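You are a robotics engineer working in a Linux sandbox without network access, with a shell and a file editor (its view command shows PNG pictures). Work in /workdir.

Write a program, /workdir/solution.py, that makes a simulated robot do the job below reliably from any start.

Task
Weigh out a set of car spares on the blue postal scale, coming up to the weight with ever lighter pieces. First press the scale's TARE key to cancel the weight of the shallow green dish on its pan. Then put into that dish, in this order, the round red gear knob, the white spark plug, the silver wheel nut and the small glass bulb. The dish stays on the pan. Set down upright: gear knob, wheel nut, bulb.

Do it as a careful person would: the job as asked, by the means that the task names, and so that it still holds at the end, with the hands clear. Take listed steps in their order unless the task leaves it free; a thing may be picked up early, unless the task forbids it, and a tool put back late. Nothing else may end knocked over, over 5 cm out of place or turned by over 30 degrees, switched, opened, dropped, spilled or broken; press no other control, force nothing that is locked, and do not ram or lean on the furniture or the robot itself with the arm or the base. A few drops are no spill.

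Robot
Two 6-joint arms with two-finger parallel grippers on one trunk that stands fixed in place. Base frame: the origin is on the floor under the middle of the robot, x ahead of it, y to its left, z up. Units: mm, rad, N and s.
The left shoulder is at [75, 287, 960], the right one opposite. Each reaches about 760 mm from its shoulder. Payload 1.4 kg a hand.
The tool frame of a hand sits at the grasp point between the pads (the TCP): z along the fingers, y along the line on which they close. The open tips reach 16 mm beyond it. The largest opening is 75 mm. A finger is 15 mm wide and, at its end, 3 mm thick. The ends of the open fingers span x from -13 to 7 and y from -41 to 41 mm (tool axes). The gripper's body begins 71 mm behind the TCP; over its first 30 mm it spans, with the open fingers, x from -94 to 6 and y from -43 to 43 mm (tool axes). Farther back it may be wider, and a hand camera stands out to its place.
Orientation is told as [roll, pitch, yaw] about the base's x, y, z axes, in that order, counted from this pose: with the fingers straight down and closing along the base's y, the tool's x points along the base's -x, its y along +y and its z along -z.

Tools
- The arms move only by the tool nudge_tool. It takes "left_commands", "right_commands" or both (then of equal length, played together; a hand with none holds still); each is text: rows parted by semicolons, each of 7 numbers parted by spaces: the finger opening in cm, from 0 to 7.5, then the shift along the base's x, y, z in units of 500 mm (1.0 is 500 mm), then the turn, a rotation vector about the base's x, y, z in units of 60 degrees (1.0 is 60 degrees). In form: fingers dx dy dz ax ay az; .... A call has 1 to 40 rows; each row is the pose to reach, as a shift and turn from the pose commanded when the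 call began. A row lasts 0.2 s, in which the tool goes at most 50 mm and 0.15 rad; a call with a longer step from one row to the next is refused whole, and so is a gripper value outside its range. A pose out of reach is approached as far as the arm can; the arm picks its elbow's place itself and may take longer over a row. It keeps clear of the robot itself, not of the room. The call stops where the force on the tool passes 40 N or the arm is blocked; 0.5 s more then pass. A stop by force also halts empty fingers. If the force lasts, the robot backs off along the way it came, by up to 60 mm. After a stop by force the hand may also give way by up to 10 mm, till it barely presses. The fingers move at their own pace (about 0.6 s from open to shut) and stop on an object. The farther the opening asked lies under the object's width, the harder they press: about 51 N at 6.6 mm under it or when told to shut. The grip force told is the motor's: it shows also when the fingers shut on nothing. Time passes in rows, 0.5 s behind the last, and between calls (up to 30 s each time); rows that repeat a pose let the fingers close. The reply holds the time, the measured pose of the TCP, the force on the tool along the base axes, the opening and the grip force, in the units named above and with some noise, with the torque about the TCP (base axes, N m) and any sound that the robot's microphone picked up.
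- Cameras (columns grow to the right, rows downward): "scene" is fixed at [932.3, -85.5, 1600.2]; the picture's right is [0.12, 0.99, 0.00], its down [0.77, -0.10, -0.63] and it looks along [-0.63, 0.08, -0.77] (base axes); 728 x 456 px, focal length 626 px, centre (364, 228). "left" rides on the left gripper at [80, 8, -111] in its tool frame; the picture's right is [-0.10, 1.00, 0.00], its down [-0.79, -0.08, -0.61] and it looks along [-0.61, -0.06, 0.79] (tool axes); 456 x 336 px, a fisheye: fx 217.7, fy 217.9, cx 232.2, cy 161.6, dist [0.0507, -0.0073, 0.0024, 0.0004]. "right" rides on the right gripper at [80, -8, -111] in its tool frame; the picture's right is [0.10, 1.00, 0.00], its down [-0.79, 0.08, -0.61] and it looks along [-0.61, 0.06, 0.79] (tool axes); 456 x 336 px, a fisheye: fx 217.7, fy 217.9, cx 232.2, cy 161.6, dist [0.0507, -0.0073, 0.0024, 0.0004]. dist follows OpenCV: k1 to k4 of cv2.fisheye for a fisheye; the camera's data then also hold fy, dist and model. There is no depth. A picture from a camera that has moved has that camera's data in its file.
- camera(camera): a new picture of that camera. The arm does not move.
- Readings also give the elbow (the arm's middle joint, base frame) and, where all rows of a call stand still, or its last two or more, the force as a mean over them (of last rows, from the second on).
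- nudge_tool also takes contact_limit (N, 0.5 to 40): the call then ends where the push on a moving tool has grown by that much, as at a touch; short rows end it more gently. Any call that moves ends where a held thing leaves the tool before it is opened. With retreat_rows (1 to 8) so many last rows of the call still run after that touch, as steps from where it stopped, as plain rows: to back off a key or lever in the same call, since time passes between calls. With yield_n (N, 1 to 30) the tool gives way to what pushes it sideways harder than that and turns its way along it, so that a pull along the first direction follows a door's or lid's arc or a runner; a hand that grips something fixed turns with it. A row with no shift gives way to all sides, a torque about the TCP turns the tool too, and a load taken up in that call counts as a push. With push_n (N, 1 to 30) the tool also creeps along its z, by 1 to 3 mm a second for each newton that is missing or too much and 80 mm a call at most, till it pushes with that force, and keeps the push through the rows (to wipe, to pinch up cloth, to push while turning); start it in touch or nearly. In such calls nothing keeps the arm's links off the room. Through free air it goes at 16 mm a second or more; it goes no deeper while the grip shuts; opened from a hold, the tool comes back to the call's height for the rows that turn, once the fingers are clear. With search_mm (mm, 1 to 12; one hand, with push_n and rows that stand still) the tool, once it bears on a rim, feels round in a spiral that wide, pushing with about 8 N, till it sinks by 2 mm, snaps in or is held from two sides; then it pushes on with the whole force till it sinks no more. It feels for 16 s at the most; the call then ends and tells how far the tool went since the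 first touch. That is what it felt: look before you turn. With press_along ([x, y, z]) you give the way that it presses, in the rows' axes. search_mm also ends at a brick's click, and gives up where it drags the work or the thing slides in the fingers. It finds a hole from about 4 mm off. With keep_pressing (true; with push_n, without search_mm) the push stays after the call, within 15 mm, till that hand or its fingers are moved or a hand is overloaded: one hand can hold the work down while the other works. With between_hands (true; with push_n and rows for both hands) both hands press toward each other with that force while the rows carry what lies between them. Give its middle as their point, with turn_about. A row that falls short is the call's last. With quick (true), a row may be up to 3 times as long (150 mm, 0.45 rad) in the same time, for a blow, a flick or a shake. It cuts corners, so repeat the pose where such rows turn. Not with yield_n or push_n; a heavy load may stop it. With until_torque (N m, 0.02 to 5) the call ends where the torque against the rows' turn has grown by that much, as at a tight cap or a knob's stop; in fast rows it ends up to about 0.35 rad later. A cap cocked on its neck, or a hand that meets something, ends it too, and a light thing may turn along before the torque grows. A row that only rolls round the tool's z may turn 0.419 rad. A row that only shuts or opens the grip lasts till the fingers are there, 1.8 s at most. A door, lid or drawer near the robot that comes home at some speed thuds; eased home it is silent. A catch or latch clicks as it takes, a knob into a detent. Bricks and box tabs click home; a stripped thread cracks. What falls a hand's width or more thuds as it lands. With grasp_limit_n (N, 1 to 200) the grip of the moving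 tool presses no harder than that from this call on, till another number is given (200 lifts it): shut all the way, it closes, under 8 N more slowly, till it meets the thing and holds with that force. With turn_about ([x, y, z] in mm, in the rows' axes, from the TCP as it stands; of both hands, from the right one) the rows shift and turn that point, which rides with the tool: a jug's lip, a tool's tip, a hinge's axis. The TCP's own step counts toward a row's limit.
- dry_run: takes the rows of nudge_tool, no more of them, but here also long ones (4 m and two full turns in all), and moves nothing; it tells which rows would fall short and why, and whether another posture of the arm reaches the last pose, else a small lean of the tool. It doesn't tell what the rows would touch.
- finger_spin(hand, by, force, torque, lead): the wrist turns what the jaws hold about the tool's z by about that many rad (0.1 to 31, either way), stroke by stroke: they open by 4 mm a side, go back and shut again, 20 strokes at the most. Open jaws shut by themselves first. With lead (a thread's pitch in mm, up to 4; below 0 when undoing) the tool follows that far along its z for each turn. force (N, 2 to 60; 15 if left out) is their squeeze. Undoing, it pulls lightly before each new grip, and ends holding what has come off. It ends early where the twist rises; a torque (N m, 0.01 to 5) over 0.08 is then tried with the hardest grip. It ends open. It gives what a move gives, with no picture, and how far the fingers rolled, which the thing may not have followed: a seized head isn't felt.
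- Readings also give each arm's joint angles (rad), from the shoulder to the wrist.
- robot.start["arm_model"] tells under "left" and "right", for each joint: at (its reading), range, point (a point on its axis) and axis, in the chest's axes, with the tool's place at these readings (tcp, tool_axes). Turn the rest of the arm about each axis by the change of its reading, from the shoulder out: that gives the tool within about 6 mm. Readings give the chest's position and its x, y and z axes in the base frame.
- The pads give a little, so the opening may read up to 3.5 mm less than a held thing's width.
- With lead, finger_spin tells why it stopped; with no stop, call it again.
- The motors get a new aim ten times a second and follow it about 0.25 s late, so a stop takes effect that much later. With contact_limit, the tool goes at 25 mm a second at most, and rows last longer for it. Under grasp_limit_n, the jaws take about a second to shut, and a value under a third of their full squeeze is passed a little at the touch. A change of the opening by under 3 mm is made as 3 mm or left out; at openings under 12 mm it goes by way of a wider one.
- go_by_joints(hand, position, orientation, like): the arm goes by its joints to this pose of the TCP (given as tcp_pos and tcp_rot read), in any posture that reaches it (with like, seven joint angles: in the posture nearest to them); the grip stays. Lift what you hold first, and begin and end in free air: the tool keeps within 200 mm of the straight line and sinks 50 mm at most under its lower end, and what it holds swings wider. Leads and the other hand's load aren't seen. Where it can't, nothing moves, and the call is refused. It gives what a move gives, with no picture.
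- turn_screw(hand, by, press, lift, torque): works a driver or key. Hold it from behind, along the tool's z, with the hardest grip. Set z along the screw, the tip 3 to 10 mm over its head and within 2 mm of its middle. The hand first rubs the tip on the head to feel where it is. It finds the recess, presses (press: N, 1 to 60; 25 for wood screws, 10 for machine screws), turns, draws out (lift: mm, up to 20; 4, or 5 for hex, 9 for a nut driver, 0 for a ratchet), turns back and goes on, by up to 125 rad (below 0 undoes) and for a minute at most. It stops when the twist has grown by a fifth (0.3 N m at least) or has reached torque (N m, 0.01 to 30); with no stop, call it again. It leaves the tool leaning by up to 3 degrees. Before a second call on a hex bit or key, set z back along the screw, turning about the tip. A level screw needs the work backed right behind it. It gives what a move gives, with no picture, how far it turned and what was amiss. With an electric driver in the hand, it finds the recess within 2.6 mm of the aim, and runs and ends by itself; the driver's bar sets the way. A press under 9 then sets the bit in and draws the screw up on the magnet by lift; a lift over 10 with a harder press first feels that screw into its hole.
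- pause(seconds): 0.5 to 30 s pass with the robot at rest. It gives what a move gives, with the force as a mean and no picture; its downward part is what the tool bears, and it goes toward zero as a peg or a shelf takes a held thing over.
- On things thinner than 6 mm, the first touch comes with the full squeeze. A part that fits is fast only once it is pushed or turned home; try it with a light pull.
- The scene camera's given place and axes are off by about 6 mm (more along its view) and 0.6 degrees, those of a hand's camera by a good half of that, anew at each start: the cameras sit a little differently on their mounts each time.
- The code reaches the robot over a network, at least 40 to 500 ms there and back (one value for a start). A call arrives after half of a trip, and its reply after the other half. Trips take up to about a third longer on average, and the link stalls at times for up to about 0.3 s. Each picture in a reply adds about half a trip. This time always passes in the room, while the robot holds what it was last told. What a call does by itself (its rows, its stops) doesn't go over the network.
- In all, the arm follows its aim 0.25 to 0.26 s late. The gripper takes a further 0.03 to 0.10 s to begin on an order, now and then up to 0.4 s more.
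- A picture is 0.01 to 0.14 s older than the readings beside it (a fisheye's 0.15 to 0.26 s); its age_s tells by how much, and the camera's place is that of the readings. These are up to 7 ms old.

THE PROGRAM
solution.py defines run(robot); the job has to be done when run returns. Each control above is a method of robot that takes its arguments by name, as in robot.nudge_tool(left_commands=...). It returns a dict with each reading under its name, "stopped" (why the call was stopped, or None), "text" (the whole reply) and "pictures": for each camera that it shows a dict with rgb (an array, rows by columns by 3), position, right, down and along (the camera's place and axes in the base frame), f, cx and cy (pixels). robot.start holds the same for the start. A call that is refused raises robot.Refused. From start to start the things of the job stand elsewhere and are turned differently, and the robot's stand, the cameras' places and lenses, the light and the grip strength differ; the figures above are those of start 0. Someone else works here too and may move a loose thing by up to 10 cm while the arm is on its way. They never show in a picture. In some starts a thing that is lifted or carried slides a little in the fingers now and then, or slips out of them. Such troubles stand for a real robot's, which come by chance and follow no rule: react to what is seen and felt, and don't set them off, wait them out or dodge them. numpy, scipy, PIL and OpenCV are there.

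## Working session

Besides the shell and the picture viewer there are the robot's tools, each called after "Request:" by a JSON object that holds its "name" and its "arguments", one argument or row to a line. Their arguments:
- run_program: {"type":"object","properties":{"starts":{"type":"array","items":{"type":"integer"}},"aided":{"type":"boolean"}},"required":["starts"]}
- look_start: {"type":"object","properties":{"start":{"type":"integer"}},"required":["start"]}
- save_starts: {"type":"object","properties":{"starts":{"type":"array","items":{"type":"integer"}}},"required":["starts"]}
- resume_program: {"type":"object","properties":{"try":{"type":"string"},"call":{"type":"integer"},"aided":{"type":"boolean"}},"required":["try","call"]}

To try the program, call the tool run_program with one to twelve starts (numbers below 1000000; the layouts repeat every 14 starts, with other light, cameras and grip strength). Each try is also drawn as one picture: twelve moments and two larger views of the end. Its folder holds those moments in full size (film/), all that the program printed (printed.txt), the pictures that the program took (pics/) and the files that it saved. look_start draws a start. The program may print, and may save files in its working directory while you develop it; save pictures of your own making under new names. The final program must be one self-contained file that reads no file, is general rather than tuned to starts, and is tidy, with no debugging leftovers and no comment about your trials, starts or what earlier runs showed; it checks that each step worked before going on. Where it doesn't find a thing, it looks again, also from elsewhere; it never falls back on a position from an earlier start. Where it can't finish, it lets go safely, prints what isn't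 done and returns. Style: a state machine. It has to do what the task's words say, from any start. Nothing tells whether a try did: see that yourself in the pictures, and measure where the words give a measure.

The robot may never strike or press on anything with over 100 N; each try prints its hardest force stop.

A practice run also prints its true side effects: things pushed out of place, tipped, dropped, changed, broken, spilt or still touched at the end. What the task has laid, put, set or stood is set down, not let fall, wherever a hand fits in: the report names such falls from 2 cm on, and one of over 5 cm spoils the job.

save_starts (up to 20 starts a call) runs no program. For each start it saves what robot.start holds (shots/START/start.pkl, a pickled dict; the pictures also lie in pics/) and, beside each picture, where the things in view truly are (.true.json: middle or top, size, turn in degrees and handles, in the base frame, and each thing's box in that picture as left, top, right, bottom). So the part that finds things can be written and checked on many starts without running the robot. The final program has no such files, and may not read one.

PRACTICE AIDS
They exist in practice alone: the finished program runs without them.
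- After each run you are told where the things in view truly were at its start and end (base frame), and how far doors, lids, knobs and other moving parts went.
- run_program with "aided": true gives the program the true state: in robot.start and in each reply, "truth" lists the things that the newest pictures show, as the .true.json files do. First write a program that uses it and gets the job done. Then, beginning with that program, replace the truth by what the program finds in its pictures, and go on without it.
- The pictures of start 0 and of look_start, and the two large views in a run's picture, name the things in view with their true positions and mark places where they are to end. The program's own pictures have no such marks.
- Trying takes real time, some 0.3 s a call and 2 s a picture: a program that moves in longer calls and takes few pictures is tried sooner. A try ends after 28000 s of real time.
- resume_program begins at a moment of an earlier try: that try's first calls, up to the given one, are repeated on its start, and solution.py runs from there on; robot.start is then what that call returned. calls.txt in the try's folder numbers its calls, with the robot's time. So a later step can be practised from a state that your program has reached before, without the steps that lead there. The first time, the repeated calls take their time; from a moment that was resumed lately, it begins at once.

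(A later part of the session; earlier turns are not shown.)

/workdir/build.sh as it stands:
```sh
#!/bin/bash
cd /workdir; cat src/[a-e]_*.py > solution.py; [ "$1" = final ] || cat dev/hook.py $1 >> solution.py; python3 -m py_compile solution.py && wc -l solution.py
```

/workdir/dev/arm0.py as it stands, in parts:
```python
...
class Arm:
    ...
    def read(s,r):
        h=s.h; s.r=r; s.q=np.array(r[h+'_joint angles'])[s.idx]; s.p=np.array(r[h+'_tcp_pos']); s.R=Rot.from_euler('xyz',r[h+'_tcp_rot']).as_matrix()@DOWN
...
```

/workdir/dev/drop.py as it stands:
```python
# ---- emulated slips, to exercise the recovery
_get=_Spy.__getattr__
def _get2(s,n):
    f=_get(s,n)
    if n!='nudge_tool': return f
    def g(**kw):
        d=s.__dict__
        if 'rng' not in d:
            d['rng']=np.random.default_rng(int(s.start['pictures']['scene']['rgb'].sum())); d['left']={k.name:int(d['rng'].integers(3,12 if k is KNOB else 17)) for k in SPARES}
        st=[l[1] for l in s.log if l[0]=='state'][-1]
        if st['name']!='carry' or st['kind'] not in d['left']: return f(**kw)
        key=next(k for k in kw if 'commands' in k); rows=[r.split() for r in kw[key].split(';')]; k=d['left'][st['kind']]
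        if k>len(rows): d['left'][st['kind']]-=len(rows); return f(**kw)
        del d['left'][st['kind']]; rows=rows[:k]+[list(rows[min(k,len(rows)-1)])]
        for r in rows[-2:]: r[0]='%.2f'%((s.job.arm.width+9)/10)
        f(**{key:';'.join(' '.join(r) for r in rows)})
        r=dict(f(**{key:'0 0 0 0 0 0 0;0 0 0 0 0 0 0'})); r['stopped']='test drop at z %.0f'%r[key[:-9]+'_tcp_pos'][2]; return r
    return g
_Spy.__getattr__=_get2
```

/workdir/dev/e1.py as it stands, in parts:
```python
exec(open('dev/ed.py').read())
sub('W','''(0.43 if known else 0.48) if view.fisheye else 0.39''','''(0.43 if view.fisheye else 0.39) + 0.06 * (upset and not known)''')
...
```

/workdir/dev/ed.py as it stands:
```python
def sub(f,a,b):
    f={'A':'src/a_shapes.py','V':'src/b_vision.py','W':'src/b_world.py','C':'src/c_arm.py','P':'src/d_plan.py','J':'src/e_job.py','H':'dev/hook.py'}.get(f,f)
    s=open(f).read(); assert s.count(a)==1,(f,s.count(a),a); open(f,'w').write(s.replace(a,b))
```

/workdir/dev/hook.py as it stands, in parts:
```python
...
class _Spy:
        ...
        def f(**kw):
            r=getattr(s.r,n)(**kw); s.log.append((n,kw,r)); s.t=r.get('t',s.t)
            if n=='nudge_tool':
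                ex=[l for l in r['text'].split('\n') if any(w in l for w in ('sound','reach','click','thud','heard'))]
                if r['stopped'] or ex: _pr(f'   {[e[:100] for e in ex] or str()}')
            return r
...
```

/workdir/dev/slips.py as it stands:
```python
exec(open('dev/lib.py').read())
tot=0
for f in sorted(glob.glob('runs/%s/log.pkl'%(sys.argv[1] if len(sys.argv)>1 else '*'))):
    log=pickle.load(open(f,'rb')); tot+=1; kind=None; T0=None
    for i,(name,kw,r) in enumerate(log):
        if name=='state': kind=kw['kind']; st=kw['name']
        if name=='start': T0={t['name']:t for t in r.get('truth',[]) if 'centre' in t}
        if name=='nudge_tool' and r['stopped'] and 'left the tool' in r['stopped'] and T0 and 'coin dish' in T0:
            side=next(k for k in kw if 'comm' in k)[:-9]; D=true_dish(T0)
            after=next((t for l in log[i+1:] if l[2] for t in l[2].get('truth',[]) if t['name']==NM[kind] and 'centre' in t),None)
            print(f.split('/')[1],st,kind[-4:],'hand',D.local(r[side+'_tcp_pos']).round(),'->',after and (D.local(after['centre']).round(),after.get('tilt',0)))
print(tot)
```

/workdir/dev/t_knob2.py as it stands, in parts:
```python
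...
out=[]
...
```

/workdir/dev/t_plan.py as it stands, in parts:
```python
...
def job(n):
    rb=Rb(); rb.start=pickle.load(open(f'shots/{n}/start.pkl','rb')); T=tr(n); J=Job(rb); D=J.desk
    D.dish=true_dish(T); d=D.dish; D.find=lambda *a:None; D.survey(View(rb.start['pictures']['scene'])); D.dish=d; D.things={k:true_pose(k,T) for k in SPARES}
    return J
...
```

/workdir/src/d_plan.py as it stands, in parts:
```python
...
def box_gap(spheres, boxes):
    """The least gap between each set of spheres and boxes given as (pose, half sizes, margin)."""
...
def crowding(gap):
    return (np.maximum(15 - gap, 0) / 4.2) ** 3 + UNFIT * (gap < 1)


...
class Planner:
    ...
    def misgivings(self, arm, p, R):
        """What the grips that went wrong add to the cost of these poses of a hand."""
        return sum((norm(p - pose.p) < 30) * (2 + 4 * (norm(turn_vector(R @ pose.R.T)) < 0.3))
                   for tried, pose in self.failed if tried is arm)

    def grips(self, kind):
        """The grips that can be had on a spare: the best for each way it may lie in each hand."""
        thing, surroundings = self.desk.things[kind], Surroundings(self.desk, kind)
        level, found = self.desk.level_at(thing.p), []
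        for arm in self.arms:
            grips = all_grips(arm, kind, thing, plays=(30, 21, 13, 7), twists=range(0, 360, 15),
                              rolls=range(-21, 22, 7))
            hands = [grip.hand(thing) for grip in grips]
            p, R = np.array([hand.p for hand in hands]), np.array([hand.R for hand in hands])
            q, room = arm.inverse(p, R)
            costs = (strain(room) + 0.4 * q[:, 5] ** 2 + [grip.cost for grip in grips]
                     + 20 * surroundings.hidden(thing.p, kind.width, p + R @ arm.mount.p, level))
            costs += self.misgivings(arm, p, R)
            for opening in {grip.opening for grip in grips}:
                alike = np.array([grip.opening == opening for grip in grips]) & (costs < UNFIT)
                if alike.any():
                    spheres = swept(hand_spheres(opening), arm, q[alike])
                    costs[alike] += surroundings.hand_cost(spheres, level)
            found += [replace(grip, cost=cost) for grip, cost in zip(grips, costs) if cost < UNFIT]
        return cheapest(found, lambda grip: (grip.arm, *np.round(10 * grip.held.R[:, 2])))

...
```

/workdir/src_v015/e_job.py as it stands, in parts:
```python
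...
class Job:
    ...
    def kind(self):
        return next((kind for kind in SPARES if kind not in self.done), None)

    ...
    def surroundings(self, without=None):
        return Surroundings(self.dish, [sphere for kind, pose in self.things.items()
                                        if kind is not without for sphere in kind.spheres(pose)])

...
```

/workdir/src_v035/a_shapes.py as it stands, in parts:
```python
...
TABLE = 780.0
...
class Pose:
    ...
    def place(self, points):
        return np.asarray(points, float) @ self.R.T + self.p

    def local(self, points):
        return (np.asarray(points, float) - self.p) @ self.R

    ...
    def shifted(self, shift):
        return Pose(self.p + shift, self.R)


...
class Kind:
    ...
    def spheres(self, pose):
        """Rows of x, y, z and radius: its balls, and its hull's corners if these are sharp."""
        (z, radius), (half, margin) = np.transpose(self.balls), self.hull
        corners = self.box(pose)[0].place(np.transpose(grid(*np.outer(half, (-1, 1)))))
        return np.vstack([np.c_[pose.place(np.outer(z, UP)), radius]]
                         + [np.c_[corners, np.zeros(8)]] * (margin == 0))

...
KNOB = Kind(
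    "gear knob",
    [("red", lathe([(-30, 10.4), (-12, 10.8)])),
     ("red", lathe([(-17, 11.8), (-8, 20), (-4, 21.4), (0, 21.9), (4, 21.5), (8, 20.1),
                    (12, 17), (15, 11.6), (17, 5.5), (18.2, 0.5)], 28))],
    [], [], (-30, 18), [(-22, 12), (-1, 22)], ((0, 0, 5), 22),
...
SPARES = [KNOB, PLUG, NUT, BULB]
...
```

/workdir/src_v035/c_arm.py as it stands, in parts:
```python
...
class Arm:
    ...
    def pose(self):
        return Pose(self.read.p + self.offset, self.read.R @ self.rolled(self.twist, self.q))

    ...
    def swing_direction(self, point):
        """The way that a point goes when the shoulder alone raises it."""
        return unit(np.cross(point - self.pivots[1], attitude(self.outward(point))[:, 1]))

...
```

```bash
cd /workdir && python3 dev/slips.py '0[1-3]*' | sed 's/array//'
```

```text
014_start5 carry plug hand [ -98. -277.    1.] -> (([ -94., -295.,  -31.]), 0)
015_start11 carry plug hand [  54. -180.    7.] -> (([  40., -229.,  -33.]), 90)
015_start14 carry knob hand [  18. -160.   37.] -> (([  -4., -172.,  -21.]), 68)
017_start5 carry knob hand [-183. -260.  190.] -> (([-220., -249., -900.]), 180)
018_start0 carry plug hand [  28. -148.   33.] -> (([  36., -176.,  -33.]), 90)
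018_start0 carry plug hand [  31. -168.   -2.] -> (([  37., -175.,  -33.]), 90)
018_start5 recover knob hand [  33. -192.   56.] -> (([  33., -194.,  -16.]), 0)
023_start111 carry  nut hand [25. 99. 53.] -> (([-34., 138., -30.]), 90)
023_start134 carry knob hand [  36. -102.   58.] -> (([ -42., -331.,  -18.]), 103)
024_start37 carry knob hand [ -71. -114.   56.] -> (([ -63., -130.,  -21.]), 68)
024_start37 carry plug hand [   5. -283.    7.] -> (([  11., -309.,  -31.]), 0)
024_start42 carry plug hand [ -65. -231.   15.] -> (([ -76., -263.,  -31.]), 0)
027_start10 carry plug hand [ -40. -278.   -0.] -> (([ -49., -271.,  -31.]), 0)
027_start3 carry  nut hand [-100.  292.    3.] -> (([-88., 292., -27.]), 0)
028_start10 carry knob hand [ 48. -94.  64.] -> (([  55., -144.,  -21.]), 68)
031_start46 carry knob hand [   7. -125.   47.] -> (([  -5., -180.,  -21.]), 68)
031_start46 carry  nut hand [-79. 163.   9.] -> (([-81., 157., -27.]), 0)
031_start49 carry knob hand [-14. -62.  72.] -> (([ -57., -123.,  -21.]), 68)
032_start62 carry knob hand [-35. -84.  56.] -> (([ -36., -136.,  -16.]), 0)
032_start63 carry knob hand [-136. -150.   24.] -> (([-119., -148.,    1.]), 1)
032_start63 carry knob hand [-43. -81.  74.] -> (([-127., -160.,  -21.]), 68)
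034_start81 carry knob hand [ -75. -195.   36.] -> (([-101., -239.,  -16.]), 0)
034_start83 carry plug hand [  76. -218.   34.] -> (([  85., -243.,  -30.]), 69)
038_start302 carry plug hand [-10. -94.  50.] -> (([  -9., -148.,  -33.]), 90)
039_start316 carry  nut hand [-131.  221.    0.] -> (([-142.,  223.,  -27.]), 0)
039_start317 carry  nut hand [-10.  99.  41.] -> (([-45., 114., -30.]), 90)
039_start323 carry knob hand [  24. -116.   47.] -> (([  22., -128.,  -21.]), 68)
039_start323 carry knob hand [  26. -178.   10.] -> (([  27., -128.,  -21.]), 68)
174
```

```bash
cd /workdir && python3 - <<'E'
exec(open('dev/ed.py').read())
sub('P','''            costs += self.misgivings(arm, p, R)
''','''            lifted = kind.spheres(thing.shifted(20 * arm.swing_direction(thing.p)))
            snagging = min(crowding(box_gap(lifted, surroundings.scale)), 40) * (level == TABLE)
            costs += snagging + self.misgivings(arm, p, R)
''')
s=open('dev/drop.py').read()
s=s.replace("d['left']={k.name:int(d['rng'].integers(3,12 if k is KNOB else 17)) for k in SPARES}","d['left']={k.name:d['rng'].uniform(*((15,35) if k is KNOB else (8,24))) for k in SPARES[:3]}")
s=s.replace("; k=d['left'][st['kind']]\n        if k>len(rows): d['left'][st['kind']]-=len(rows); return f(**kw)\n","""
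        at=s.job.desk.dish.local(s.job.arm.pose.place(s.job.held.p)+np.array(rows,float)[:,1:4]*500); out=np.hypot(np.maximum(abs(at[:,0]+28)-113,0),np.maximum(abs(at[:,1])-101,0))
        if out.min()>d['left'][st['kind']]: return f(**kw)
        k=int(np.argmax(out<=d['left'][st['kind']]))
        if k: w=(out[k-1]-d['left'][st['kind']])/(out[k-1]-out[k]); rows[k]=['%.6f'%((1-w)*float(a)+w*float(b)) for a,b in zip(rows[k-1],rows[k])]
        rows=rows[:k+1]+[list(rows[k]),list(rows[k])]; k=len(rows)
""")
open('dev/drop3.py','w').write(s)
E
./build.sh dev/drop3.py
```

```text
2098 solution.py
```

Request:
{"name": "run_program", "arguments": {
  "starts": [312,314,315,318,320,322],
  "aided": true
}}

```text
start 312: the program ran to its end; ended at 233 s after 92 calls; force stops 0; side effects: gear knob tipped; postal scale was pushed out of place; gear knob was dropped, not set down; picture: runs/043_start312/film.png
truly, at the start (base frame, mm): postal scale tare key middle [464.0, -158.0, 809.0], slid to -0.0 (shut 0.0, open 3.0); gear knob middle [522.0, -289.0, 804.0], turned -90.0 degrees; coin dish top [583.0, -114.0, 819.0], turned -5.0 degrees; spark plug middle [619.0, -379.0, 789.0], turned -1.0 degrees; wheel nut middle [514.0, 46.0, 793.0], turned 121.0 degrees; tail lamp bulb middle [553.0, 217.0, 790.0], turned -152.0 degrees; postal scale middle [555.0, -112.0, 798.0], turned -95.0 degrees; coin dish middle [583.0, -114.0, 822.0], turned -5.0 degrees
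truly, at the end (base frame, mm): postal scale tare key middle [523.0, 60.0, 808.0], slid to -0.0 (shut 0.0, open 3.0); gear knob middle [495.0, 641.0, 765.0], turned 62.0 degrees; coin dish top [599.0, -40.0, 819.0], turned -30.0 degrees; spark plug middle [619.0, -379.0, 789.0], turned -1.0 degrees; wheel nut middle [583.0, 178.0, 793.0], turned 75.0 degrees; tail lamp bulb middle [553.0, 217.0, 790.0], turned -152.0 degrees
truly, parts that move: postal scale tare key slides from 0 (shut) to 3 (open) mm: -0 at the start, -0 to 3 on the way, -0 at the end; postage meter print key slides from 0 (shut) to 3 (open) mm: -0 at the start, -0 to -0 on the way, -0 at the end; postage meter rate key slides from 0 (shut) to 3 (open) mm: -0 at the start, -0 to -0 on the way, -0 at the end
carry: test drop at z 866
Giving up: too many tries to find the gear knob
Not done: gear knob, spark plug, wheel nut, bulb

start 314: the program ran to its end; ended at 1137 s after 377 calls; force stops 0; side effects: none; picture: runs/043_start314/film.png
truly, at the start (base frame, mm): postal scale tare key middle [402.0, -47.0, 809.0], slid to -0.0 (shut 0.0, open 3.0); gear knob middle [453.0, -233.0, 804.0], turned -2.0 degrees; coin dish top [511.0, 18.0, 819.0], turned 5.0 degrees; spark plug middle [555.0, -200.0, 789.0], turned 170.0 degrees; wheel nut middle [430.0, 162.0, 793.0], turned 72.0 degrees; tail lamp bulb middle [394.0, 325.0, 790.0], turned -15.0 degrees; postal scale middle [484.0, 15.0, 798.0], turned -85.0 degrees; coin dish middle [511.0, 18.0, 822.0], turned 5.0 degrees; rubber stamp middle [665.0, -80.0, 819.0], turned -85.0 degrees; envelope middle [674.0, 111.0, 782.0], turned -83.0 degrees
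truly, at the end (base frame, mm): postal scale tare key middle [402.0, -47.0, 809.0], slid to -0.0 (shut 0.0, open 3.0); gear knob middle [461.0, -18.0, 844.0], turned 111.0 degrees; coin dish top [511.0, 18.0, 819.0], turned 5.0 degrees; spark plug middle [538.0, 4.0, 829.0], turned 120.0 degrees; wheel nut middle [550.0, 53.0, 833.0], turned -75.0 degrees; tail lamp bulb middle [501.0, 33.0, 830.0], turned -120.0 degrees; postal scale middle [484.0, 15.0, 798.0], turned -85.0 degrees; coin dish middle [511.0, 18.0, 822.0], turned 5.0 degrees
truly, parts that move: postal scale tare key slides from 0 (shut) to 3 (open) mm: -0 at the start, -0 to 3 on the way, -0 at the end; postage meter print key slides from 0 (shut) to 3 (open) mm: -0 at the start, -0 to -0 on the way, -0 at the end; postage meter rate key slides from 0 (shut) to 3 (open) mm: -0 at the start, -0 to -0 on the way, -0 at the end
carry: test drop at z 868
carry: test drop at z 867
carry: test drop at z 856
descend: a pose is out of the left arm's reach
set_down: the left hand came down on something
inspect: the wheel nut is not where it was
Done.

start 315: the program ran to its end; ended at 985 s after 343 calls; force stops 0; side effects: none; picture: runs/043_start315/film.png
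truly, at the start (base frame, mm): postal scale tare key middle [441.0, -77.0, 809.0], slid to -0.0 (shut 0.0, open 3.0); gear knob middle [412.0, -175.0, 804.0], turned -161.0 degrees; coin dish top [560.0, -33.0, 819.0], turned -6.0 degrees; spark plug middle [474.0, -318.0, 789.0], turned 101.0 degrees; wheel nut middle [540.0, 139.0, 793.0], turned -98.0 degrees; tail lamp bulb middle [511.0, 195.0, 790.0], turned 174.0 degrees; postal scale middle [533.0, -31.0, 798.0], turned -96.0 degrees; coin dish middle [560.0, -33.0, 822.0], turned -6.0 degrees
truly, at the end (base frame, mm): postal scale tare key middle [441.0, -77.0, 808.0], slid to -0.0 (shut 0.0, open 3.0); gear knob middle [620.0, -62.0, 844.0], turned -112.0 degrees; coin dish top [560.0, -33.0, 819.0], turned -6.0 degrees; spark plug middle [533.0, -55.0, 829.0], turned 90.0 degrees; wheel nut middle [583.0, -20.0, 833.0], turned -158.0 degrees; tail lamp bulb middle [527.0, -9.0, 830.0], turned -135.0 degrees
truly, parts that move: postal scale tare key slides from 0 (shut) to 3 (open) mm: -0 at the start, -0 to 3 on the way, -0 at the end; postage meter print key slides from 0 (shut) to 3 (open) mm: -0 at the start, -0 to -0 on the way, -0 at the end
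carry: test drop at z 875
carry: test drop at z 877
carry: test drop at z 857
close: the fingers closed to 0 mm on the wheel nut
Done.

start 318: the program ran to its end; ended at 1126 s after 311 calls; force stops 0; side effects: wheel nut was dropped, not set down; wheel nut was let fall 5 cm into its place; picture: runs/043_start318/film.png
truly, at the start (base frame, mm): postal scale tare key middle [420.0, -87.0, 809.0], slid to -0.0 (shut 0.0, open 3.0); gear knob middle [530.0, -215.0, 804.0], turned -160.0 degrees; coin dish top [537.0, -40.0, 819.0], turned -4.0 degrees; spark plug middle [437.0, -321.0, 789.0], turned 50.0 degrees; wheel nut middle [408.0, 201.0, 793.0], turned -65.0 degrees; tail lamp bulb middle [532.0, 122.0, 790.0], turned 120.0 degrees; postal scale middle [510.0, -38.0, 798.0], turned -94.0 degrees; coin dish middle [537.0, -40.0, 822.0], turned -4.0 degrees; rubber stamp middle [674.0, -160.0, 819.0], turned -94.0 degrees
truly, at the end (base frame, mm): postal scale tare key middle [420.0, -87.0, 808.0], slid to -0.0 (shut 0.0, open 3.0); gear knob middle [592.0, -40.0, 844.0], turned 70.0 degrees; coin dish top [537.0, -40.0, 819.0], turned -4.0 degrees; spark plug middle [513.0, -10.0, 829.0], turned 76.0 degrees; wheel nut middle [544.0, 61.0, 793.0], turned -149.0 degrees; tail lamp bulb middle [532.0, 122.0, 790.0], turned 120.0 degrees; postal scale middle [510.0, -38.0, 798.0], turned -94.0 degrees; coin dish middle [537.0, -40.0, 822.0], turned -4.0 degrees
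truly, parts that move: postal scale tare key slides from 0 (shut) to 3 (open) mm: -0 at the start, -0 to 3 on the way, -0 at the end; postage meter print key slides from 0 (shut) to 3 (open) mm: -0 at the start, -0 to -0 on the way, -0 at the end; postage meter rate key slides from 0 (shut) to 3 (open) mm: -0 at the start, -0 to -0 on the way, -0 at the end
carry: test drop at z 871
carry: test drop at z 871
carry: test drop at z 851
approach: the wheel nut is not where it was
approach: the wheel nut is not where it was
approach: the wheel nut is not where it was
approach: the wheel nut is not where it was
descend: the left hand came down on something
approach: the wheel nut is not where it was
approach: the wheel nut is not where it was
approach: the wheel nut is not where it was
approach: the wheel nut is not where it was
descend: the left hand came down on something
descend: the left hand came down on something
descend: the left hand came down on something
descend: the left hand came down on something
Giving up: too many tries to plan for the wheel nut
Not done: wheel nut, bulb

start 320: the program ran to its end; ended at 977 s after 357 calls; force stops 0; side effects: none; picture: runs/043_start320/film.png
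truly, at the start (base frame, mm): postal scale tare key middle [389.0, 158.0, 809.0], slid to -0.0 (shut 0.0, open 3.0); gear knob middle [461.0, 51.0, 804.0], turned 43.0 degrees; coin dish top [442.0, 273.0, 819.0], turned 39.0 degrees; spark plug middle [612.0, 126.0, 789.0], turned -27.0 degrees; wheel nut middle [217.0, 409.0, 793.0], turned 40.0 degrees; tail lamp bulb middle [233.0, 468.0, 790.0], turned -117.0 degrees; coin dish middle [442.0, 273.0, 822.0], turned 39.0 degrees; postal scale middle [421.0, 256.0, 798.0], turned -51.0 degrees; envelope middle [524.0, 442.0, 782.0], turned -49.0 degrees; envelope middle [359.0, 644.0, 782.0], turned -55.0 degrees; rubber stamp middle [624.0, 279.0, 819.0], turned -51.0 degrees; envelope middle [464.0, 729.0, 782.0], turned -48.0 degrees
truly, at the end (base frame, mm): postal scale tare key middle [389.0, 158.0, 808.0], slid to -0.0 (shut 0.0, open 3.0); gear knob middle [419.0, 215.0, 844.0], turned 69.0 degrees; coin dish top [443.0, 273.0, 819.0], turned 39.0 degrees; spark plug middle [478.0, 274.0, 827.0], turned 113.0 degrees; wheel nut middle [466.0, 317.0, 833.0], turned 91.0 degrees; tail lamp bulb middle [426.0, 282.0, 830.0], turned -45.0 degrees; coin dish middle [443.0, 273.0, 822.0], turned 39.0 degrees; postal scale middle [422.0, 255.0, 798.0], turned -51.0 degrees; envelope middle [524.0, 442.0, 782.0], turned -49.0 degrees; envelope middle [359.0, 644.0, 782.0], turned -55.0 degrees
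truly, parts that move: postal scale tare key slides from 0 (shut) to 3 (open) mm: -0 at the start, -0 to 3 on the way, -0 at the end; postage meter print key slides from 0 (shut) to 3 (open) mm: -0 at the start, -0 to -0 on the way, -0 at the end; postage meter rate key slides from 0 (shut) to 3 (open) mm: -0 at the start, -0 to -0 on the way, -0 at the end; postage meter power switch slides from 0 (shut) to 16 (open) mm: 0 at the start, 0 to 0 on the way, 0 at the end
carry: test drop at z 855
descend: the left hand came down on something
carry: test drop at z 876
carry: test drop at z 869
inspect: the wheel nut is not where it was
Done.

start 322: the program ran to its end; ended at 690 s after 254 calls; force stops 0; side effects: none; picture: runs/043_start322/film.png
truly, at the start (base frame, mm): postal scale tare key middle [410.0, -78.0, 809.0], slid to -0.0 (shut 0.0, open 3.0); gear knob middle [457.0, -282.0, 804.0], turned -74.0 degrees; coin dish top [523.0, -21.0, 819.0], turned 1.0 degrees; spark plug middle [524.0, -333.0, 789.0], turned -171.0 degrees; wheel nut middle [382.0, 277.0, 793.0], turned -122.0 degrees; tail lamp bulb middle [504.0, 308.0, 790.0], turned 75.0 degrees; postal scale middle [495.0, -22.0, 798.0], turned -89.0 degrees; coin dish middle [523.0, -21.0, 822.0], turned 1.0 degrees; rubber stamp middle [670.0, -128.0, 819.0], turned -89.0 degrees; envelope middle [691.0, 63.0, 782.0], turned -87.0 degrees
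truly, at the end (base frame, mm): postal scale tare key middle [410.0, -78.0, 809.0], slid to -0.0 (shut 0.0, open 3.0); gear knob middle [578.0, -48.0, 844.0], turned -5.0 degrees; coin dish top [523.0, -20.0, 819.0], turned 1.0 degrees; spark plug middle [546.0, 1.0, 827.0], turned 101.0 degrees; wheel nut middle [480.0, 3.0, 833.0], turned -149.0 degrees; tail lamp bulb middle [490.0, -39.0, 830.0], turned 91.0 degrees; postal scale middle [495.0, -22.0, 798.0], turned -89.0 degrees; coin dish middle [523.0, -20.0, 822.0], turned 1.0 degrees
truly, parts that move: postal scale tare key slides from 0 (shut) to 3 (open) mm: -0 at the start, -0 to 3 on the way, -0 at the end; postage meter print key slides from 0 (shut) to 3 (open) mm: -0 at the start, -0 to -0 on the way, -0 at the end
carry: test drop at z 865
carry: test drop at z 859
carry: test drop at z 865
Done.
```

```bash
cd /workdir && ls && ls -d */043* 043* 2>/dev/null; cat build.sh; cat dev/tr.sh; wc -l src/*
```

```text
__pycache__
build.sh
cache
cache_fix.pkl
cache_scene.pkl
cache_tips.pkl
dev
final_v036.py
pics
runs
shots
solution.py
src
src_v015
src_v016
src_v017
src_v020
src_v023
src_v024
src_v031
src_v032
src_v033
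src_v034
src_v035
start0
trace.txt
runs/043_start312
runs/043_start314
runs/043_start315
runs/043_start318
runs/043_start320
runs/043_start322
#!/bin/bash
cd /workdir; cat src/[a-e]_*.py > solution.py; [ "$1" = final ] || cat dev/hook.py $1 >> solution.py; python3 -m py_compile solution.py && wc -l solution.py
#!/bin/bash
# compact trace
for d in runs/$1; do echo "== $d"; sed -E 's/^\[([0-9]+)\] t=[0-9]+ (\w+) .*/\1:\2/; s/ +/ /g; s/stopped=None//' $d/trace.txt | tr '\n' ' ' | sed -E 's/ ([0-9]+:plan)/\n\1/g' | head -${2:-40}; echo; done
  224 src/a_shapes.py
  503 src/b_vision.py
  137 src/b_world.py
  336 src/c_arm.py
  371 src/d_plan.py
  429 src/e_job.py
 2000 total
```

```bash
cd /workdir && cat src/e_job.py
```

```text
# ---------------------------------------------------------------- the job

# Where to look for what is missing, measured from the dish, or else from the middle of the desk.
VIEWPOINTS = [(-60, 220, 0), (-60, -220, 0), (-20, 0, 0), (-60, 400, 0), (-60, -400, 0),
              (80, 180, 0), (80, -180, 0)]
WITHIN_REACH = Pose(np.array([520.0, 0.0, DISH_FLOOR]), np.eye(3))


class GiveUp(Exception):
    """The job cannot be finished."""


class Job:
    """The state machine: each state is a method that returns the next one."""

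    def __init__(self, robot):
        self.robot = robot
        self.troubles = (Hindered, robot.Refused, ValueError, cv2.error)
        self.arms = [Arm(robot, side) for side in ("left", "right")]
        self.desk = Desk()
        self.planner = Planner(self.desk, self.arms)
        self.tries = Counter()
        self.tared = False
        self.placed = set()       # the spares that have been set down in the dish
        self.arm = None           # the one at work; the other is parked
        self.kind = None          # the spare that is being dealt with
        self.setting = None       # the plan for it
        self.held = None          # its pose in the hand

    def run(self):
        state = self.survey
        while state:
            try:
                state = state()
            except self.troubles as trouble:
                print(f"{state.__name__}: {trouble}")
                state = self.recover
            except GiveUp as reason:
                print(f"Giving up: {reason}")
                state = self.finish

    # -- what is known

    def undone(self):
        things = self.desk.things
        return [kind for kind in SPARES if not (
            kind in self.placed and kind in things and self.desk.in_place(kind, things[kind]))]

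    def count(self, what, most):
        self.tries[what] += 1
        if self.tries[what] > most:
            raise GiveUp(f"too many tries to {what}")
        return self.tries[what]

    def grip_pose(self):
        return self.setting.grip.hand(self.desk.things[self.kind])

    # -- seeing

    def look(self, sought=None):
        """A view from the working hand, blind to the spares in front of what is sought."""
        view, things = self.arm.look(), self.desk.things
        for kind in sorted(things, key=lambda kind: norm(things[kind].p - view.pose.p)):
            if kind is sought:
                break
            if view.visible(things[kind].place(kind.points)).any():
                view.hide(kind, things[kind], 3)
        if self.held:
            view.hide(self.kind, self.arm.pose.times(self.held), 3)
        return view

    def sight_dish(self, needed=True):
        """Correct the working hand's pose by the dish; returns the view."""
        view, dish = self.look(), self.desk.dish

        def fit(poses, covariance):
            state, covariance, share = fit_dish(view, dish, poses, covariance)
            return state if share > 0.4 else None, covariance

        seen = self.arm.fix(view, dish, (0.5, 0.4 * DEG), fit)
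        if needed and not seen:
            raise Hindered("the dish is not where it was")
        self.desk.dish = seen or dish
        return view

    def spot(self, view):
        """Find the spare in a view from the working hand, near where it should be."""
        kind, desk = self.kind, self.desk
        sighting = desk.find(view, kind, desk.things[kind].p, 150 if kind is KNOB else 35)
        if not sighting:
            desk.lose(kind)
            raise Hindered(f"the {kind.name} is not where it was")
        return sighting

    def sight_thing(self):
        """Correct the poses of hand and spare by one another; tells whether it has been moved."""
        arm, kind, known = self.arm, self.kind, self.desk.things[self.kind]
        view = self.look(kind)
        seen, resting = self.spot(view)
        turned = seen.R[:, 2] @ known.R[:, 2] < 0.9
        moved = turned or norm(seen.p - known.p) > (20 if arm.landmark is known else 35)
        self.desk.turns[kind] += turned

        def fit(poses, covariance):
            return fit_sighting(view, seen, poses, covariance, 0.008 if kind is KNOB else 0.04)

        self.desk.things[kind] = arm.fix(view, resting if moved else known,
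                                         (20 if moved else 4, 30 * DEG), fit)
        return moved

    # -- moving

    def bulk(self, arm):
        """Spheres round a hand and what it holds."""
        spheres = hand_spheres(max(arm.width, arm.opening))
        holding = self.held and arm is self.arm
        return np.vstack([self.kind.spheres(self.held), spheres]) if holding else spheres

    def travel(self, arm, goal):
        if self.desk.dish is None:
            return arm.move(goal)
        margin, pace = (20, 25) if self.held else (30, 45)
        arm.follow(route(arm, goal, self.bulk(arm), Surroundings(self.desk), margin), pace)

    def go_over(self, pose, shift):
        arm = self.arm
        self.travel(arm, hover(arm, pose, shift, self.bulk(arm), Surroundings(self.desk)))

    def park(self, arm):
        goal = Pose(arm.offset + [225, 290 * arm.sign, 1000], TOOL_DOWN @ arm.twist)
        if norm(arm.pose.p - goal.p) > 40:
            self.travel(arm, goal)

    def overlook(self, place):
        """Give the working hand's camera a wide view of a place; tells whether it got there."""
        arm = self.arm
        twist, lean = grid([0, 30, -30, 60, -60, 90, -90], np.arange(5, 26, 5))
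        R = tool_axes(arm.outward(place) + twist * DEG, lean * DEG)
        p = place - R @ [-105, 0, 145]
        fit = (arm.inverse(p, R)[1] > 0.2) & (norm(p - arm.pivots[0]) > 170)
        if fit.any():
            self.travel(arm, Pose(p[fit][0], R[fit][0]))
        return fit.any()

    def employ(self, arm):
        """Make this the working arm. If it is new, it takes its bearings, and True is returned."""
        other, = set(self.arms) - {arm}
        self.park(other)
        self.arm, arm.opening = arm, OPEN
        if arm.landmark or not self.desk.dish or not self.overlook(self.desk.dish.p):
            return False
        self.sight_dish()
        arm.set_fingers(0.0)
        self.overlook(self.desk.dish.p)
        self.sight_dish(needed=False)
        if not other.landmark:
            self.desk.base = other.offset = arm.offset * [1, 1, 0]
        arm.opening = OPEN
        return True

    def draw_back(self):
        """Let go of what the fingers are shut on, and raise them clear of everything."""
        arm = self.arm
        if arm.holds():
            arm.set_fingers(min(OPEN, arm.width + 14))
        arm.rise(TABLE + 110 - arm.pose.p[2])

    # -- the states

    def survey(self):
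        """With the hands out of the way, find the dish and the spares with the scene camera."""
        if self.arm:
            self.park(self.arm)
        view = View(self.robot.camera(camera="scene")["pictures"]["scene"])
        self.desk.survey(view)
        if self.desk.dish is None:
            return self.seek
        return self.plan if self.tared else self.tare

    def seek(self):
        """Look with a hand's camera, each time elsewhere, for what the scene camera misses."""
        desk, kind = self.desk, self.kind
        places = (desk.dish or WITHIN_REACH).place(VIEWPOINTS)
        attempt = self.count(f"find the {kind.name if kind else 'dish'}", 2 * len(places))
        place = desk.hints.pop(kind, places[(attempt - 1) % len(places)])
        self.employ(min(self.arms, key=lambda arm: norm(arm.pivots[0] - place)))
        self.overlook(place)
        view = self.look(kind)
        if desk.dish is None:
            desk.dish = locate_dish(view)
        elif sighting := desk.find(view, kind, place, 170):
            desk.things[kind] = sighting[1]
            return self.plan
        return self.survey

    def tare(self):
        """Press the TARE key with shut fingers, and see that the display then shows zero."""
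        force = (10, 18, 28, 30, 30)[self.count("tare the scale", 5) - 1]
        if not (way := self.planner.key_press()):
            raise GiveUp("the TARE key is out of reach")
        (arm, R), desk = way, self.desk

        def over_key(height):
            tip = R @ FINGERTIP * [1, 1, 0] - UP * tip_depth(R, 0)
            return Pose(desk.dish.place(TARE_KEY) - tip + height * UP, R)

        self.employ(arm)
        self.go_over(over_key(0), 60 * UP)
        self.sight_dish()
        arm.set_fingers(0.0)
        arm.move(over_key(15), pace=15)
        self.sight_dish(needed=False)
        arm.move(over_key(3), pace=6)
        arm.press(force)
        arm.move(over_key(25), tolerance=4)
        self.robot.pause(seconds=2)
        text = read_display(self.sight_dish(needed=False), desk.dish)
        if text is None or text > ZERO_TEXT:
            self.overlook(desk.dish.p)
            text = read_display(self.sight_dish(), desk.dish)
        self.tared = text is not None and text <= ZERO_TEXT
        return self.plan if self.tared else self.tare

    def plan(self):
        """Choose arm, grip and place for the next spare."""
        if not self.undone():
            return self.finish
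        (kind, *later), things = self.undone(), self.desk.things
        for sought in self.undone():
            if sought not in things and (
                    sought is kind or self.tries[f"find the {sought.name}"] < 5):
                self.kind = sought
                return self.seek
        self.kind = kind
        self.count(f"plan for the {kind.name}", 20)
        self.setting = self.planner.choose(kind, self.planner.grips(kind), later)
        limit = self.setting.grip.cost - 20 if self.setting else UNFIT
        if limit > 0 and (not self.setting or kind in self.desk.upset):
            self.setting = min((one for one in self.planner.slides(kind) if one.cost < limit),
                               key=lambda one: one.cost, default=self.setting)
        if self.setting:
            return self.approach
        if self.count(f"get at the {kind.name}", 3) > 1 and self.desk.in_place(kind, things[kind]):
            print(f"The {kind.name} fell into the dish, and no hand fits in to set it down anew.")
            self.placed.add(kind)
            return self.plan
        self.desk.lose(kind)
        return self.seek

    def approach(self):
        """Go over the spare and look at it; plan anew if it is not as the plan took it to be."""
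        if self.employ(self.setting.grip.arm):
            return self.plan
        planned = self.grip_pose()
        self.planner.failed.append((self.arm, planned))
        self.go_over(planned, 85 * unit(UP - planned.R[:, 2]))
        moved = self.sight_thing()
        self.planner.failed.pop()
        turned = norm(turn_vector(self.grip_pose().R @ planned.R.T)) > 12 * DEG
        if moved or turned or self.kind not in self.undone():
            return self.plan
        if self.setting.way is not None:
            return self.slide
        return self.descend if self.arm.reaches(self.grip_pose()) else self.plan

    def slide(self):
        """Pinch a spare that is hemmed in, and draw it along the table into the open."""
        arm, kind, desk, way = self.arm, self.kind, self.desk, self.setting.way
        self.planner.failed.append((arm, self.grip_pose()))
        arm.set_fingers(self.setting.opening)
        arm.come_down(self.grip_pose().shifted(RUN_IN * way), [54, 40])
        if self.sight_thing():
            self.draw_back()
            return self.plan
        pinch = self.grip_pose()
        arm.touch_down(pinch.shifted(RUN_IN * way), 20)
        arm.rests_on(TABLE)
        desk.upset.add(kind)
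        arm.move(pinch.shifted(2 * UP), pace=6, tolerance=3)
        arm.set_fingers(0.0, BULB.force)
        arm.check_hold()
        desk.things[kind] = desk.take(kind).shifted(RUN_OUT * way)
        arm.move(pinch.shifted(RUN_OUT * way + 3 * UP), pace=10)
        arm.sink(TABLE - 10)
        arm.set_fingers(self.setting.opening)
        arm.rise(45)
        return self.inspect

    def descend(self):
        """Bring the open fingers round the spare, looking on the way."""
        arm, kind = self.arm, self.kind
        self.planner.failed.append((arm, self.grip_pose()))
        arm.set_fingers(self.setting.grip.opening)
        arm.come_down(self.grip_pose(), [54, 32 if kind is KNOB else 25])
        for attempt in range(5):
            if self.sight_thing():
                self.draw_back()
                return self.plan
            goal, level = self.grip_pose(), self.desk.level_at(self.desk.things[kind].p)
            leeway = np.array([1 if kind is KNOB else 2, 2.5, 14 if level in LEDGES else 3.5])
            miss = np.abs((arm.pose.p - goal.p) @ attitude(bearing(goal.R[:, 1])))
            if (miss < leeway + 0.5 * attempt).all():
                return self.close
            if kind is KNOB:
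                arm.move(goal, pace=8, tolerance=1.5)
            else:
                arm.touch_down(goal, 20)
                if level not in LEDGES:
                    arm.rests_on(level)
        raise Hindered(f"the fingers do not line up with the {kind.name}")

    def close(self):
        """Grip the spare, and feel that it is between the pads."""
        arm, kind = self.arm, self.kind
        arm.set_fingers(0.0, kind.force)
        if not -5 < arm.width - kind.width < 3.5:
            self.desk.upset.add(kind)
            self.desk.lose(kind)
            raise Hindered(f"the fingers closed to {arm.width:.0f} mm on the {kind.name}")
        self.planner.failed.pop()
        self.placed.discard(kind)
        held = arm.pose.inverse().times(self.desk.take(kind))
        squared = turn_about([0.0, 1.0, 0.0], np.arctan2(held.R[0, 2], held.R[2, 2]))
        self.held = Pose(held.p * [1, 0, 1], held.R if kind is KNOB else squared)
        self.tries["set it down"], self.planner.blocked = 0, []
        return self.aim

    def aim(self):
        """Choose the place for the spare as it lies in the hand; failing that, its old one."""
        grip, (before, _) = replace(self.setting.grip, held=self.held), self.desk.taken[self.kind]
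        later = [kind for kind in self.undone() if kind is not self.kind]
        hopeful = self.count("set it down", 7) < 5
        self.setting = self.planner.choose(self.kind, [grip], later) if hopeful else None
        if not self.setting:
            level = self.desk.level_at(before.p)
            self.setting = Setting(grip, grip.hand(before), level, grip.opening, last_resort=True)
        return self.carry

    def carry(self):
        """Lift the spare and take it over its place."""
        arm = self.arm
        arm.rise(min(20, DISH_FLOOR + 90 - arm.pose.p[2]))
        arm.check_hold()
        goal = swing_start(arm, self.setting.hand, self.bulk(arm), Surroundings(self.desk))
        self.travel(arm, goal)
        arm.check_hold()
        return self.set_down

    def set_down(self):
        """Lower the spare till it rests, let go and draw back."""
        arm, kind, setting = self.arm, self.kind, self.setting
        if setting.level > TABLE:
            self.sight_dish()
            if arm.reaches(setting.hand):
                arm.come_down(setting.hand, [40, 14])
                self.sight_dish(needed=False)
        if not arm.reaches(setting.hand) and not setting.last_resort:
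            return self.aim
        arm.touch_down(setting.hand, 30)
        arm.check_hold()
        resting = self.desk.at_rest(kind, arm.pose.times(self.held))
        early = arm.pose.p[2] > setting.hand.p[2] + 6
        if early and not setting.last_resort and not self.planner.blocked:
            # With nothing near that could hold it up, the spare has merely slid in the fingers.
            below = np.r_[arm.pose.p[:2], setting.hand.p[2]]
            spheres = carried(self.bulk(arm), below[None], arm.pose.R[None])
            if Surroundings(self.desk).gap(spheres, setting.level) < 3:
                raise Hindered(f"the {kind.name} came down on something")
        self.desk.things[kind], self.held = resting, None
        self.placed.add(kind)
        arm.set_fingers(setting.opening)
        arm.rise(45)
        return self.inspect

    def inspect(self):
        """See from close by how the spare has come to rest."""
        self.desk.things[self.kind] = self.spot(self.look(self.kind))[1]
        return self.survey

    def review(self):
        """After a bump, raise the held spare and see where those near its place are now."""
        arm, desk = self.arm, self.desk
        arm.rise(40)
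        self.sight_dish(needed=False)
        for kind, pose in desk.things.items():
            if norm(pose.p - self.setting.hand.p) < 90:
                desk.upset.add(kind)
                if sighting := desk.find(self.look(kind), kind, pose.p, 50):
                    desk.things[kind] = sighting[1]
        return self.aim

    def recover(self):
        """Draw back; then aim anew if the spare is still held, or else look at everything again."""
        arm = self.arm
        self.count("recover", 36 if self.held else 30)
        if self.held and arm.holds():
            short = arm.pose.p - self.setting.hand.p
            if norm(short) < 35 and short[2] > 0:
                # If it is held up at a second place too, the spare has slid down in the fingers.
                if self.planner.blocked:
                    self.held = self.held.shifted(-short[2] * UP @ arm.pose.R)
                self.planner.blocked.append(self.setting.hand.place(self.held.p))
                return self.review
            return self.aim
        if self.held:
            self.desk.upset.add(self.kind)
            self.desk.hints[self.kind] = np.r_[arm.pose.p[:2], self.desk.level_at(arm.pose.p)]
            self.held = None
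        if arm:
            self.draw_back()
        return self.survey

    def finish(self):
        """Set down what may still be held, take the hands away, and tell what is not done."""
        steps = [partial(self.arm.sink, TABLE)] if self.held else []
        steps += [self.draw_back] if self.arm else []
        for step in steps + [partial(self.park, arm) for arm in self.arms]:
            try:
                step()
            except self.troubles as trouble:
                print(f"finish: {trouble}")
        undone = ["tare"] * (not self.tared) + [kind.name for kind in self.undone()]
        print("Not done: " + ", ".join(undone) if undone else "Done.")


def run(robot):
    Job(robot).run()
```

```bash
cd /workdir && dev/tr.sh 043_start312; cat runs/043_start312/printed.txt | head -30; ls runs/043_start312 runs/043_start312/film; cat dev/drop3.py
```

```text
== runs/043_start312
0:survey fit 0.83 fit 0.65 fit 0.7 fit 0.57 1:tare dish 0.89 dish 0.89 dish 0.83 dish 0.69  ['heard: click'] dish 0.76 display 34
18:plan  r h0 l38 o75 [ 522. -286. 810.]>h0 l38 c5/7 at [55. 12. 30.] 18:approach fit 0.91 20:descend fit 0.86 fit 0.7 28:close width 43.1 29:aim  r >h15 l37 c5/9 at [55. 12. 30.] 29:carry carry: test drop at z 866 32:recover 33:survey fit None fit 0.66 fit 0.7 fit 0.55
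35:plan 35:seek fit None 37:survey fit None fit 0.65 fit 0.69 fit 0.53
39:plan 39:seek fit None 41:survey fit None fit 0.65 fit 0.7
43:plan 43:seek fit None 45:survey fit None fit 0.65 fit 0.7
47:plan 47:seek dish 0.47 dish 0.34 fit None 54:survey fit None fit 0.65 fit 0.7
56:plan 56:seek fit None 58:survey fit None fit 0.66 fit 0.7
60:plan 60:seek fit None 61:survey fit None fit 0.65 fit 0.7
62:plan 62:seek fit None 64:survey fit None fit 0.65 fit 0.7
66:plan 66:seek fit None 68:survey fit None fit 0.65 fit 0.7
70:plan 70:seek fit None 72:survey fit None fit 0.65 fit 0.7
74:plan 74:seek fit None 76:survey fit None fit 0.65 fit 0.71
78:plan 78:seek fit None 80:survey fit None fit 0.65 fit 0.69
82:plan 82:seek fit None 84:survey fit None fit 0.65 fit 0.69
86:plan 86:seek fit None 87:survey fit None fit 0.65 fit 0.69
88:plan 88:seek fit None 90:survey fit None fit 0.65 fit 0.7
92:plan 92:seek Giving up: too many tries to find the gear knob 92:finish Not done: gear knob, spark plug, wheel nut, bulb 
carry: test drop at z 866
Giving up: too many tries to find the gear knob
Not done: gear knob, spark plug, wheel nut, bulb
runs/043_start312:
calls.txt
film
film.png
log.pkl
pics
printed.txt
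solution.py
trace.txt

runs/043_start312/film:
00_0s.png
01_21s.png
02_48s.png
03_75s.png
04_94s.png
05_110s.png
06_137s.png
07_153s.png
08_177s.png
09_198s.png
10_209s.png
11_233s.png
# ---- emulated slips, to exercise the recovery
_get=_Spy.__getattr__
def _get2(s,n):
    f=_get(s,n)
    if n!='nudge_tool': return f
    def g(**kw):
        d=s.__dict__
        if 'rng' not in d:
            d['rng']=np.random.default_rng(int(s.start['pictures']['scene']['rgb'].sum())); d['left']={k.name:d['rng'].uniform(*((15,35) if k is KNOB else (8,24))) for k in SPARES[:3]}
        st=[l[1] for l in s.log if l[0]=='state'][-1]
        if st['name']!='carry' or st['kind'] not in d['left']: return f(**kw)
        key=next(k for k in kw if 'commands' in k); rows=[r.split() for r in kw[key].split(';')]
        at=s.job.desk.dish.local(s.job.arm.pose.place(s.job.held.p)+np.array(rows,float)[:,1:4]*500); out=np.hypot(np.maximum(abs(at[:,0]+28)-113,0),np.maximum(abs(at[:,1])-101,0))
        if out.min()>d['left'][st['kind']]: return f(**kw)
        k=int(np.argmax(out<=d['left'][st['kind']]))
        if k: w=(out[k-1]-d['left'][st['kind']])/(out[k-1]-out[k]); rows[k]=['%.6f'%((1-w)*float(a)+w*float(b)) for a,b in zip(rows[k-1],rows[k])]
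        rows=rows[:k+1]+[list(rows[k]),list(rows[k])]; k=len(rows)
        del d['left'][st['kind']]; rows=rows[:k]+[list(rows[min(k,len(rows)-1)])]
        for r in rows[-2:]: r[0]='%.2f'%((s.job.arm.width+9)/10)
        f(**{key:';'.join(' '.join(r) for r in rows)})
        r=dict(f(**{key:'0 0 0 0 0 0 0;0 0 0 0 0 0 0'})); r['stopped']='test drop at z %.0f'%r[key[:-9]+'_tcp_pos'][2]; return r
    return g
_Spy.__getattr__=_get2
```

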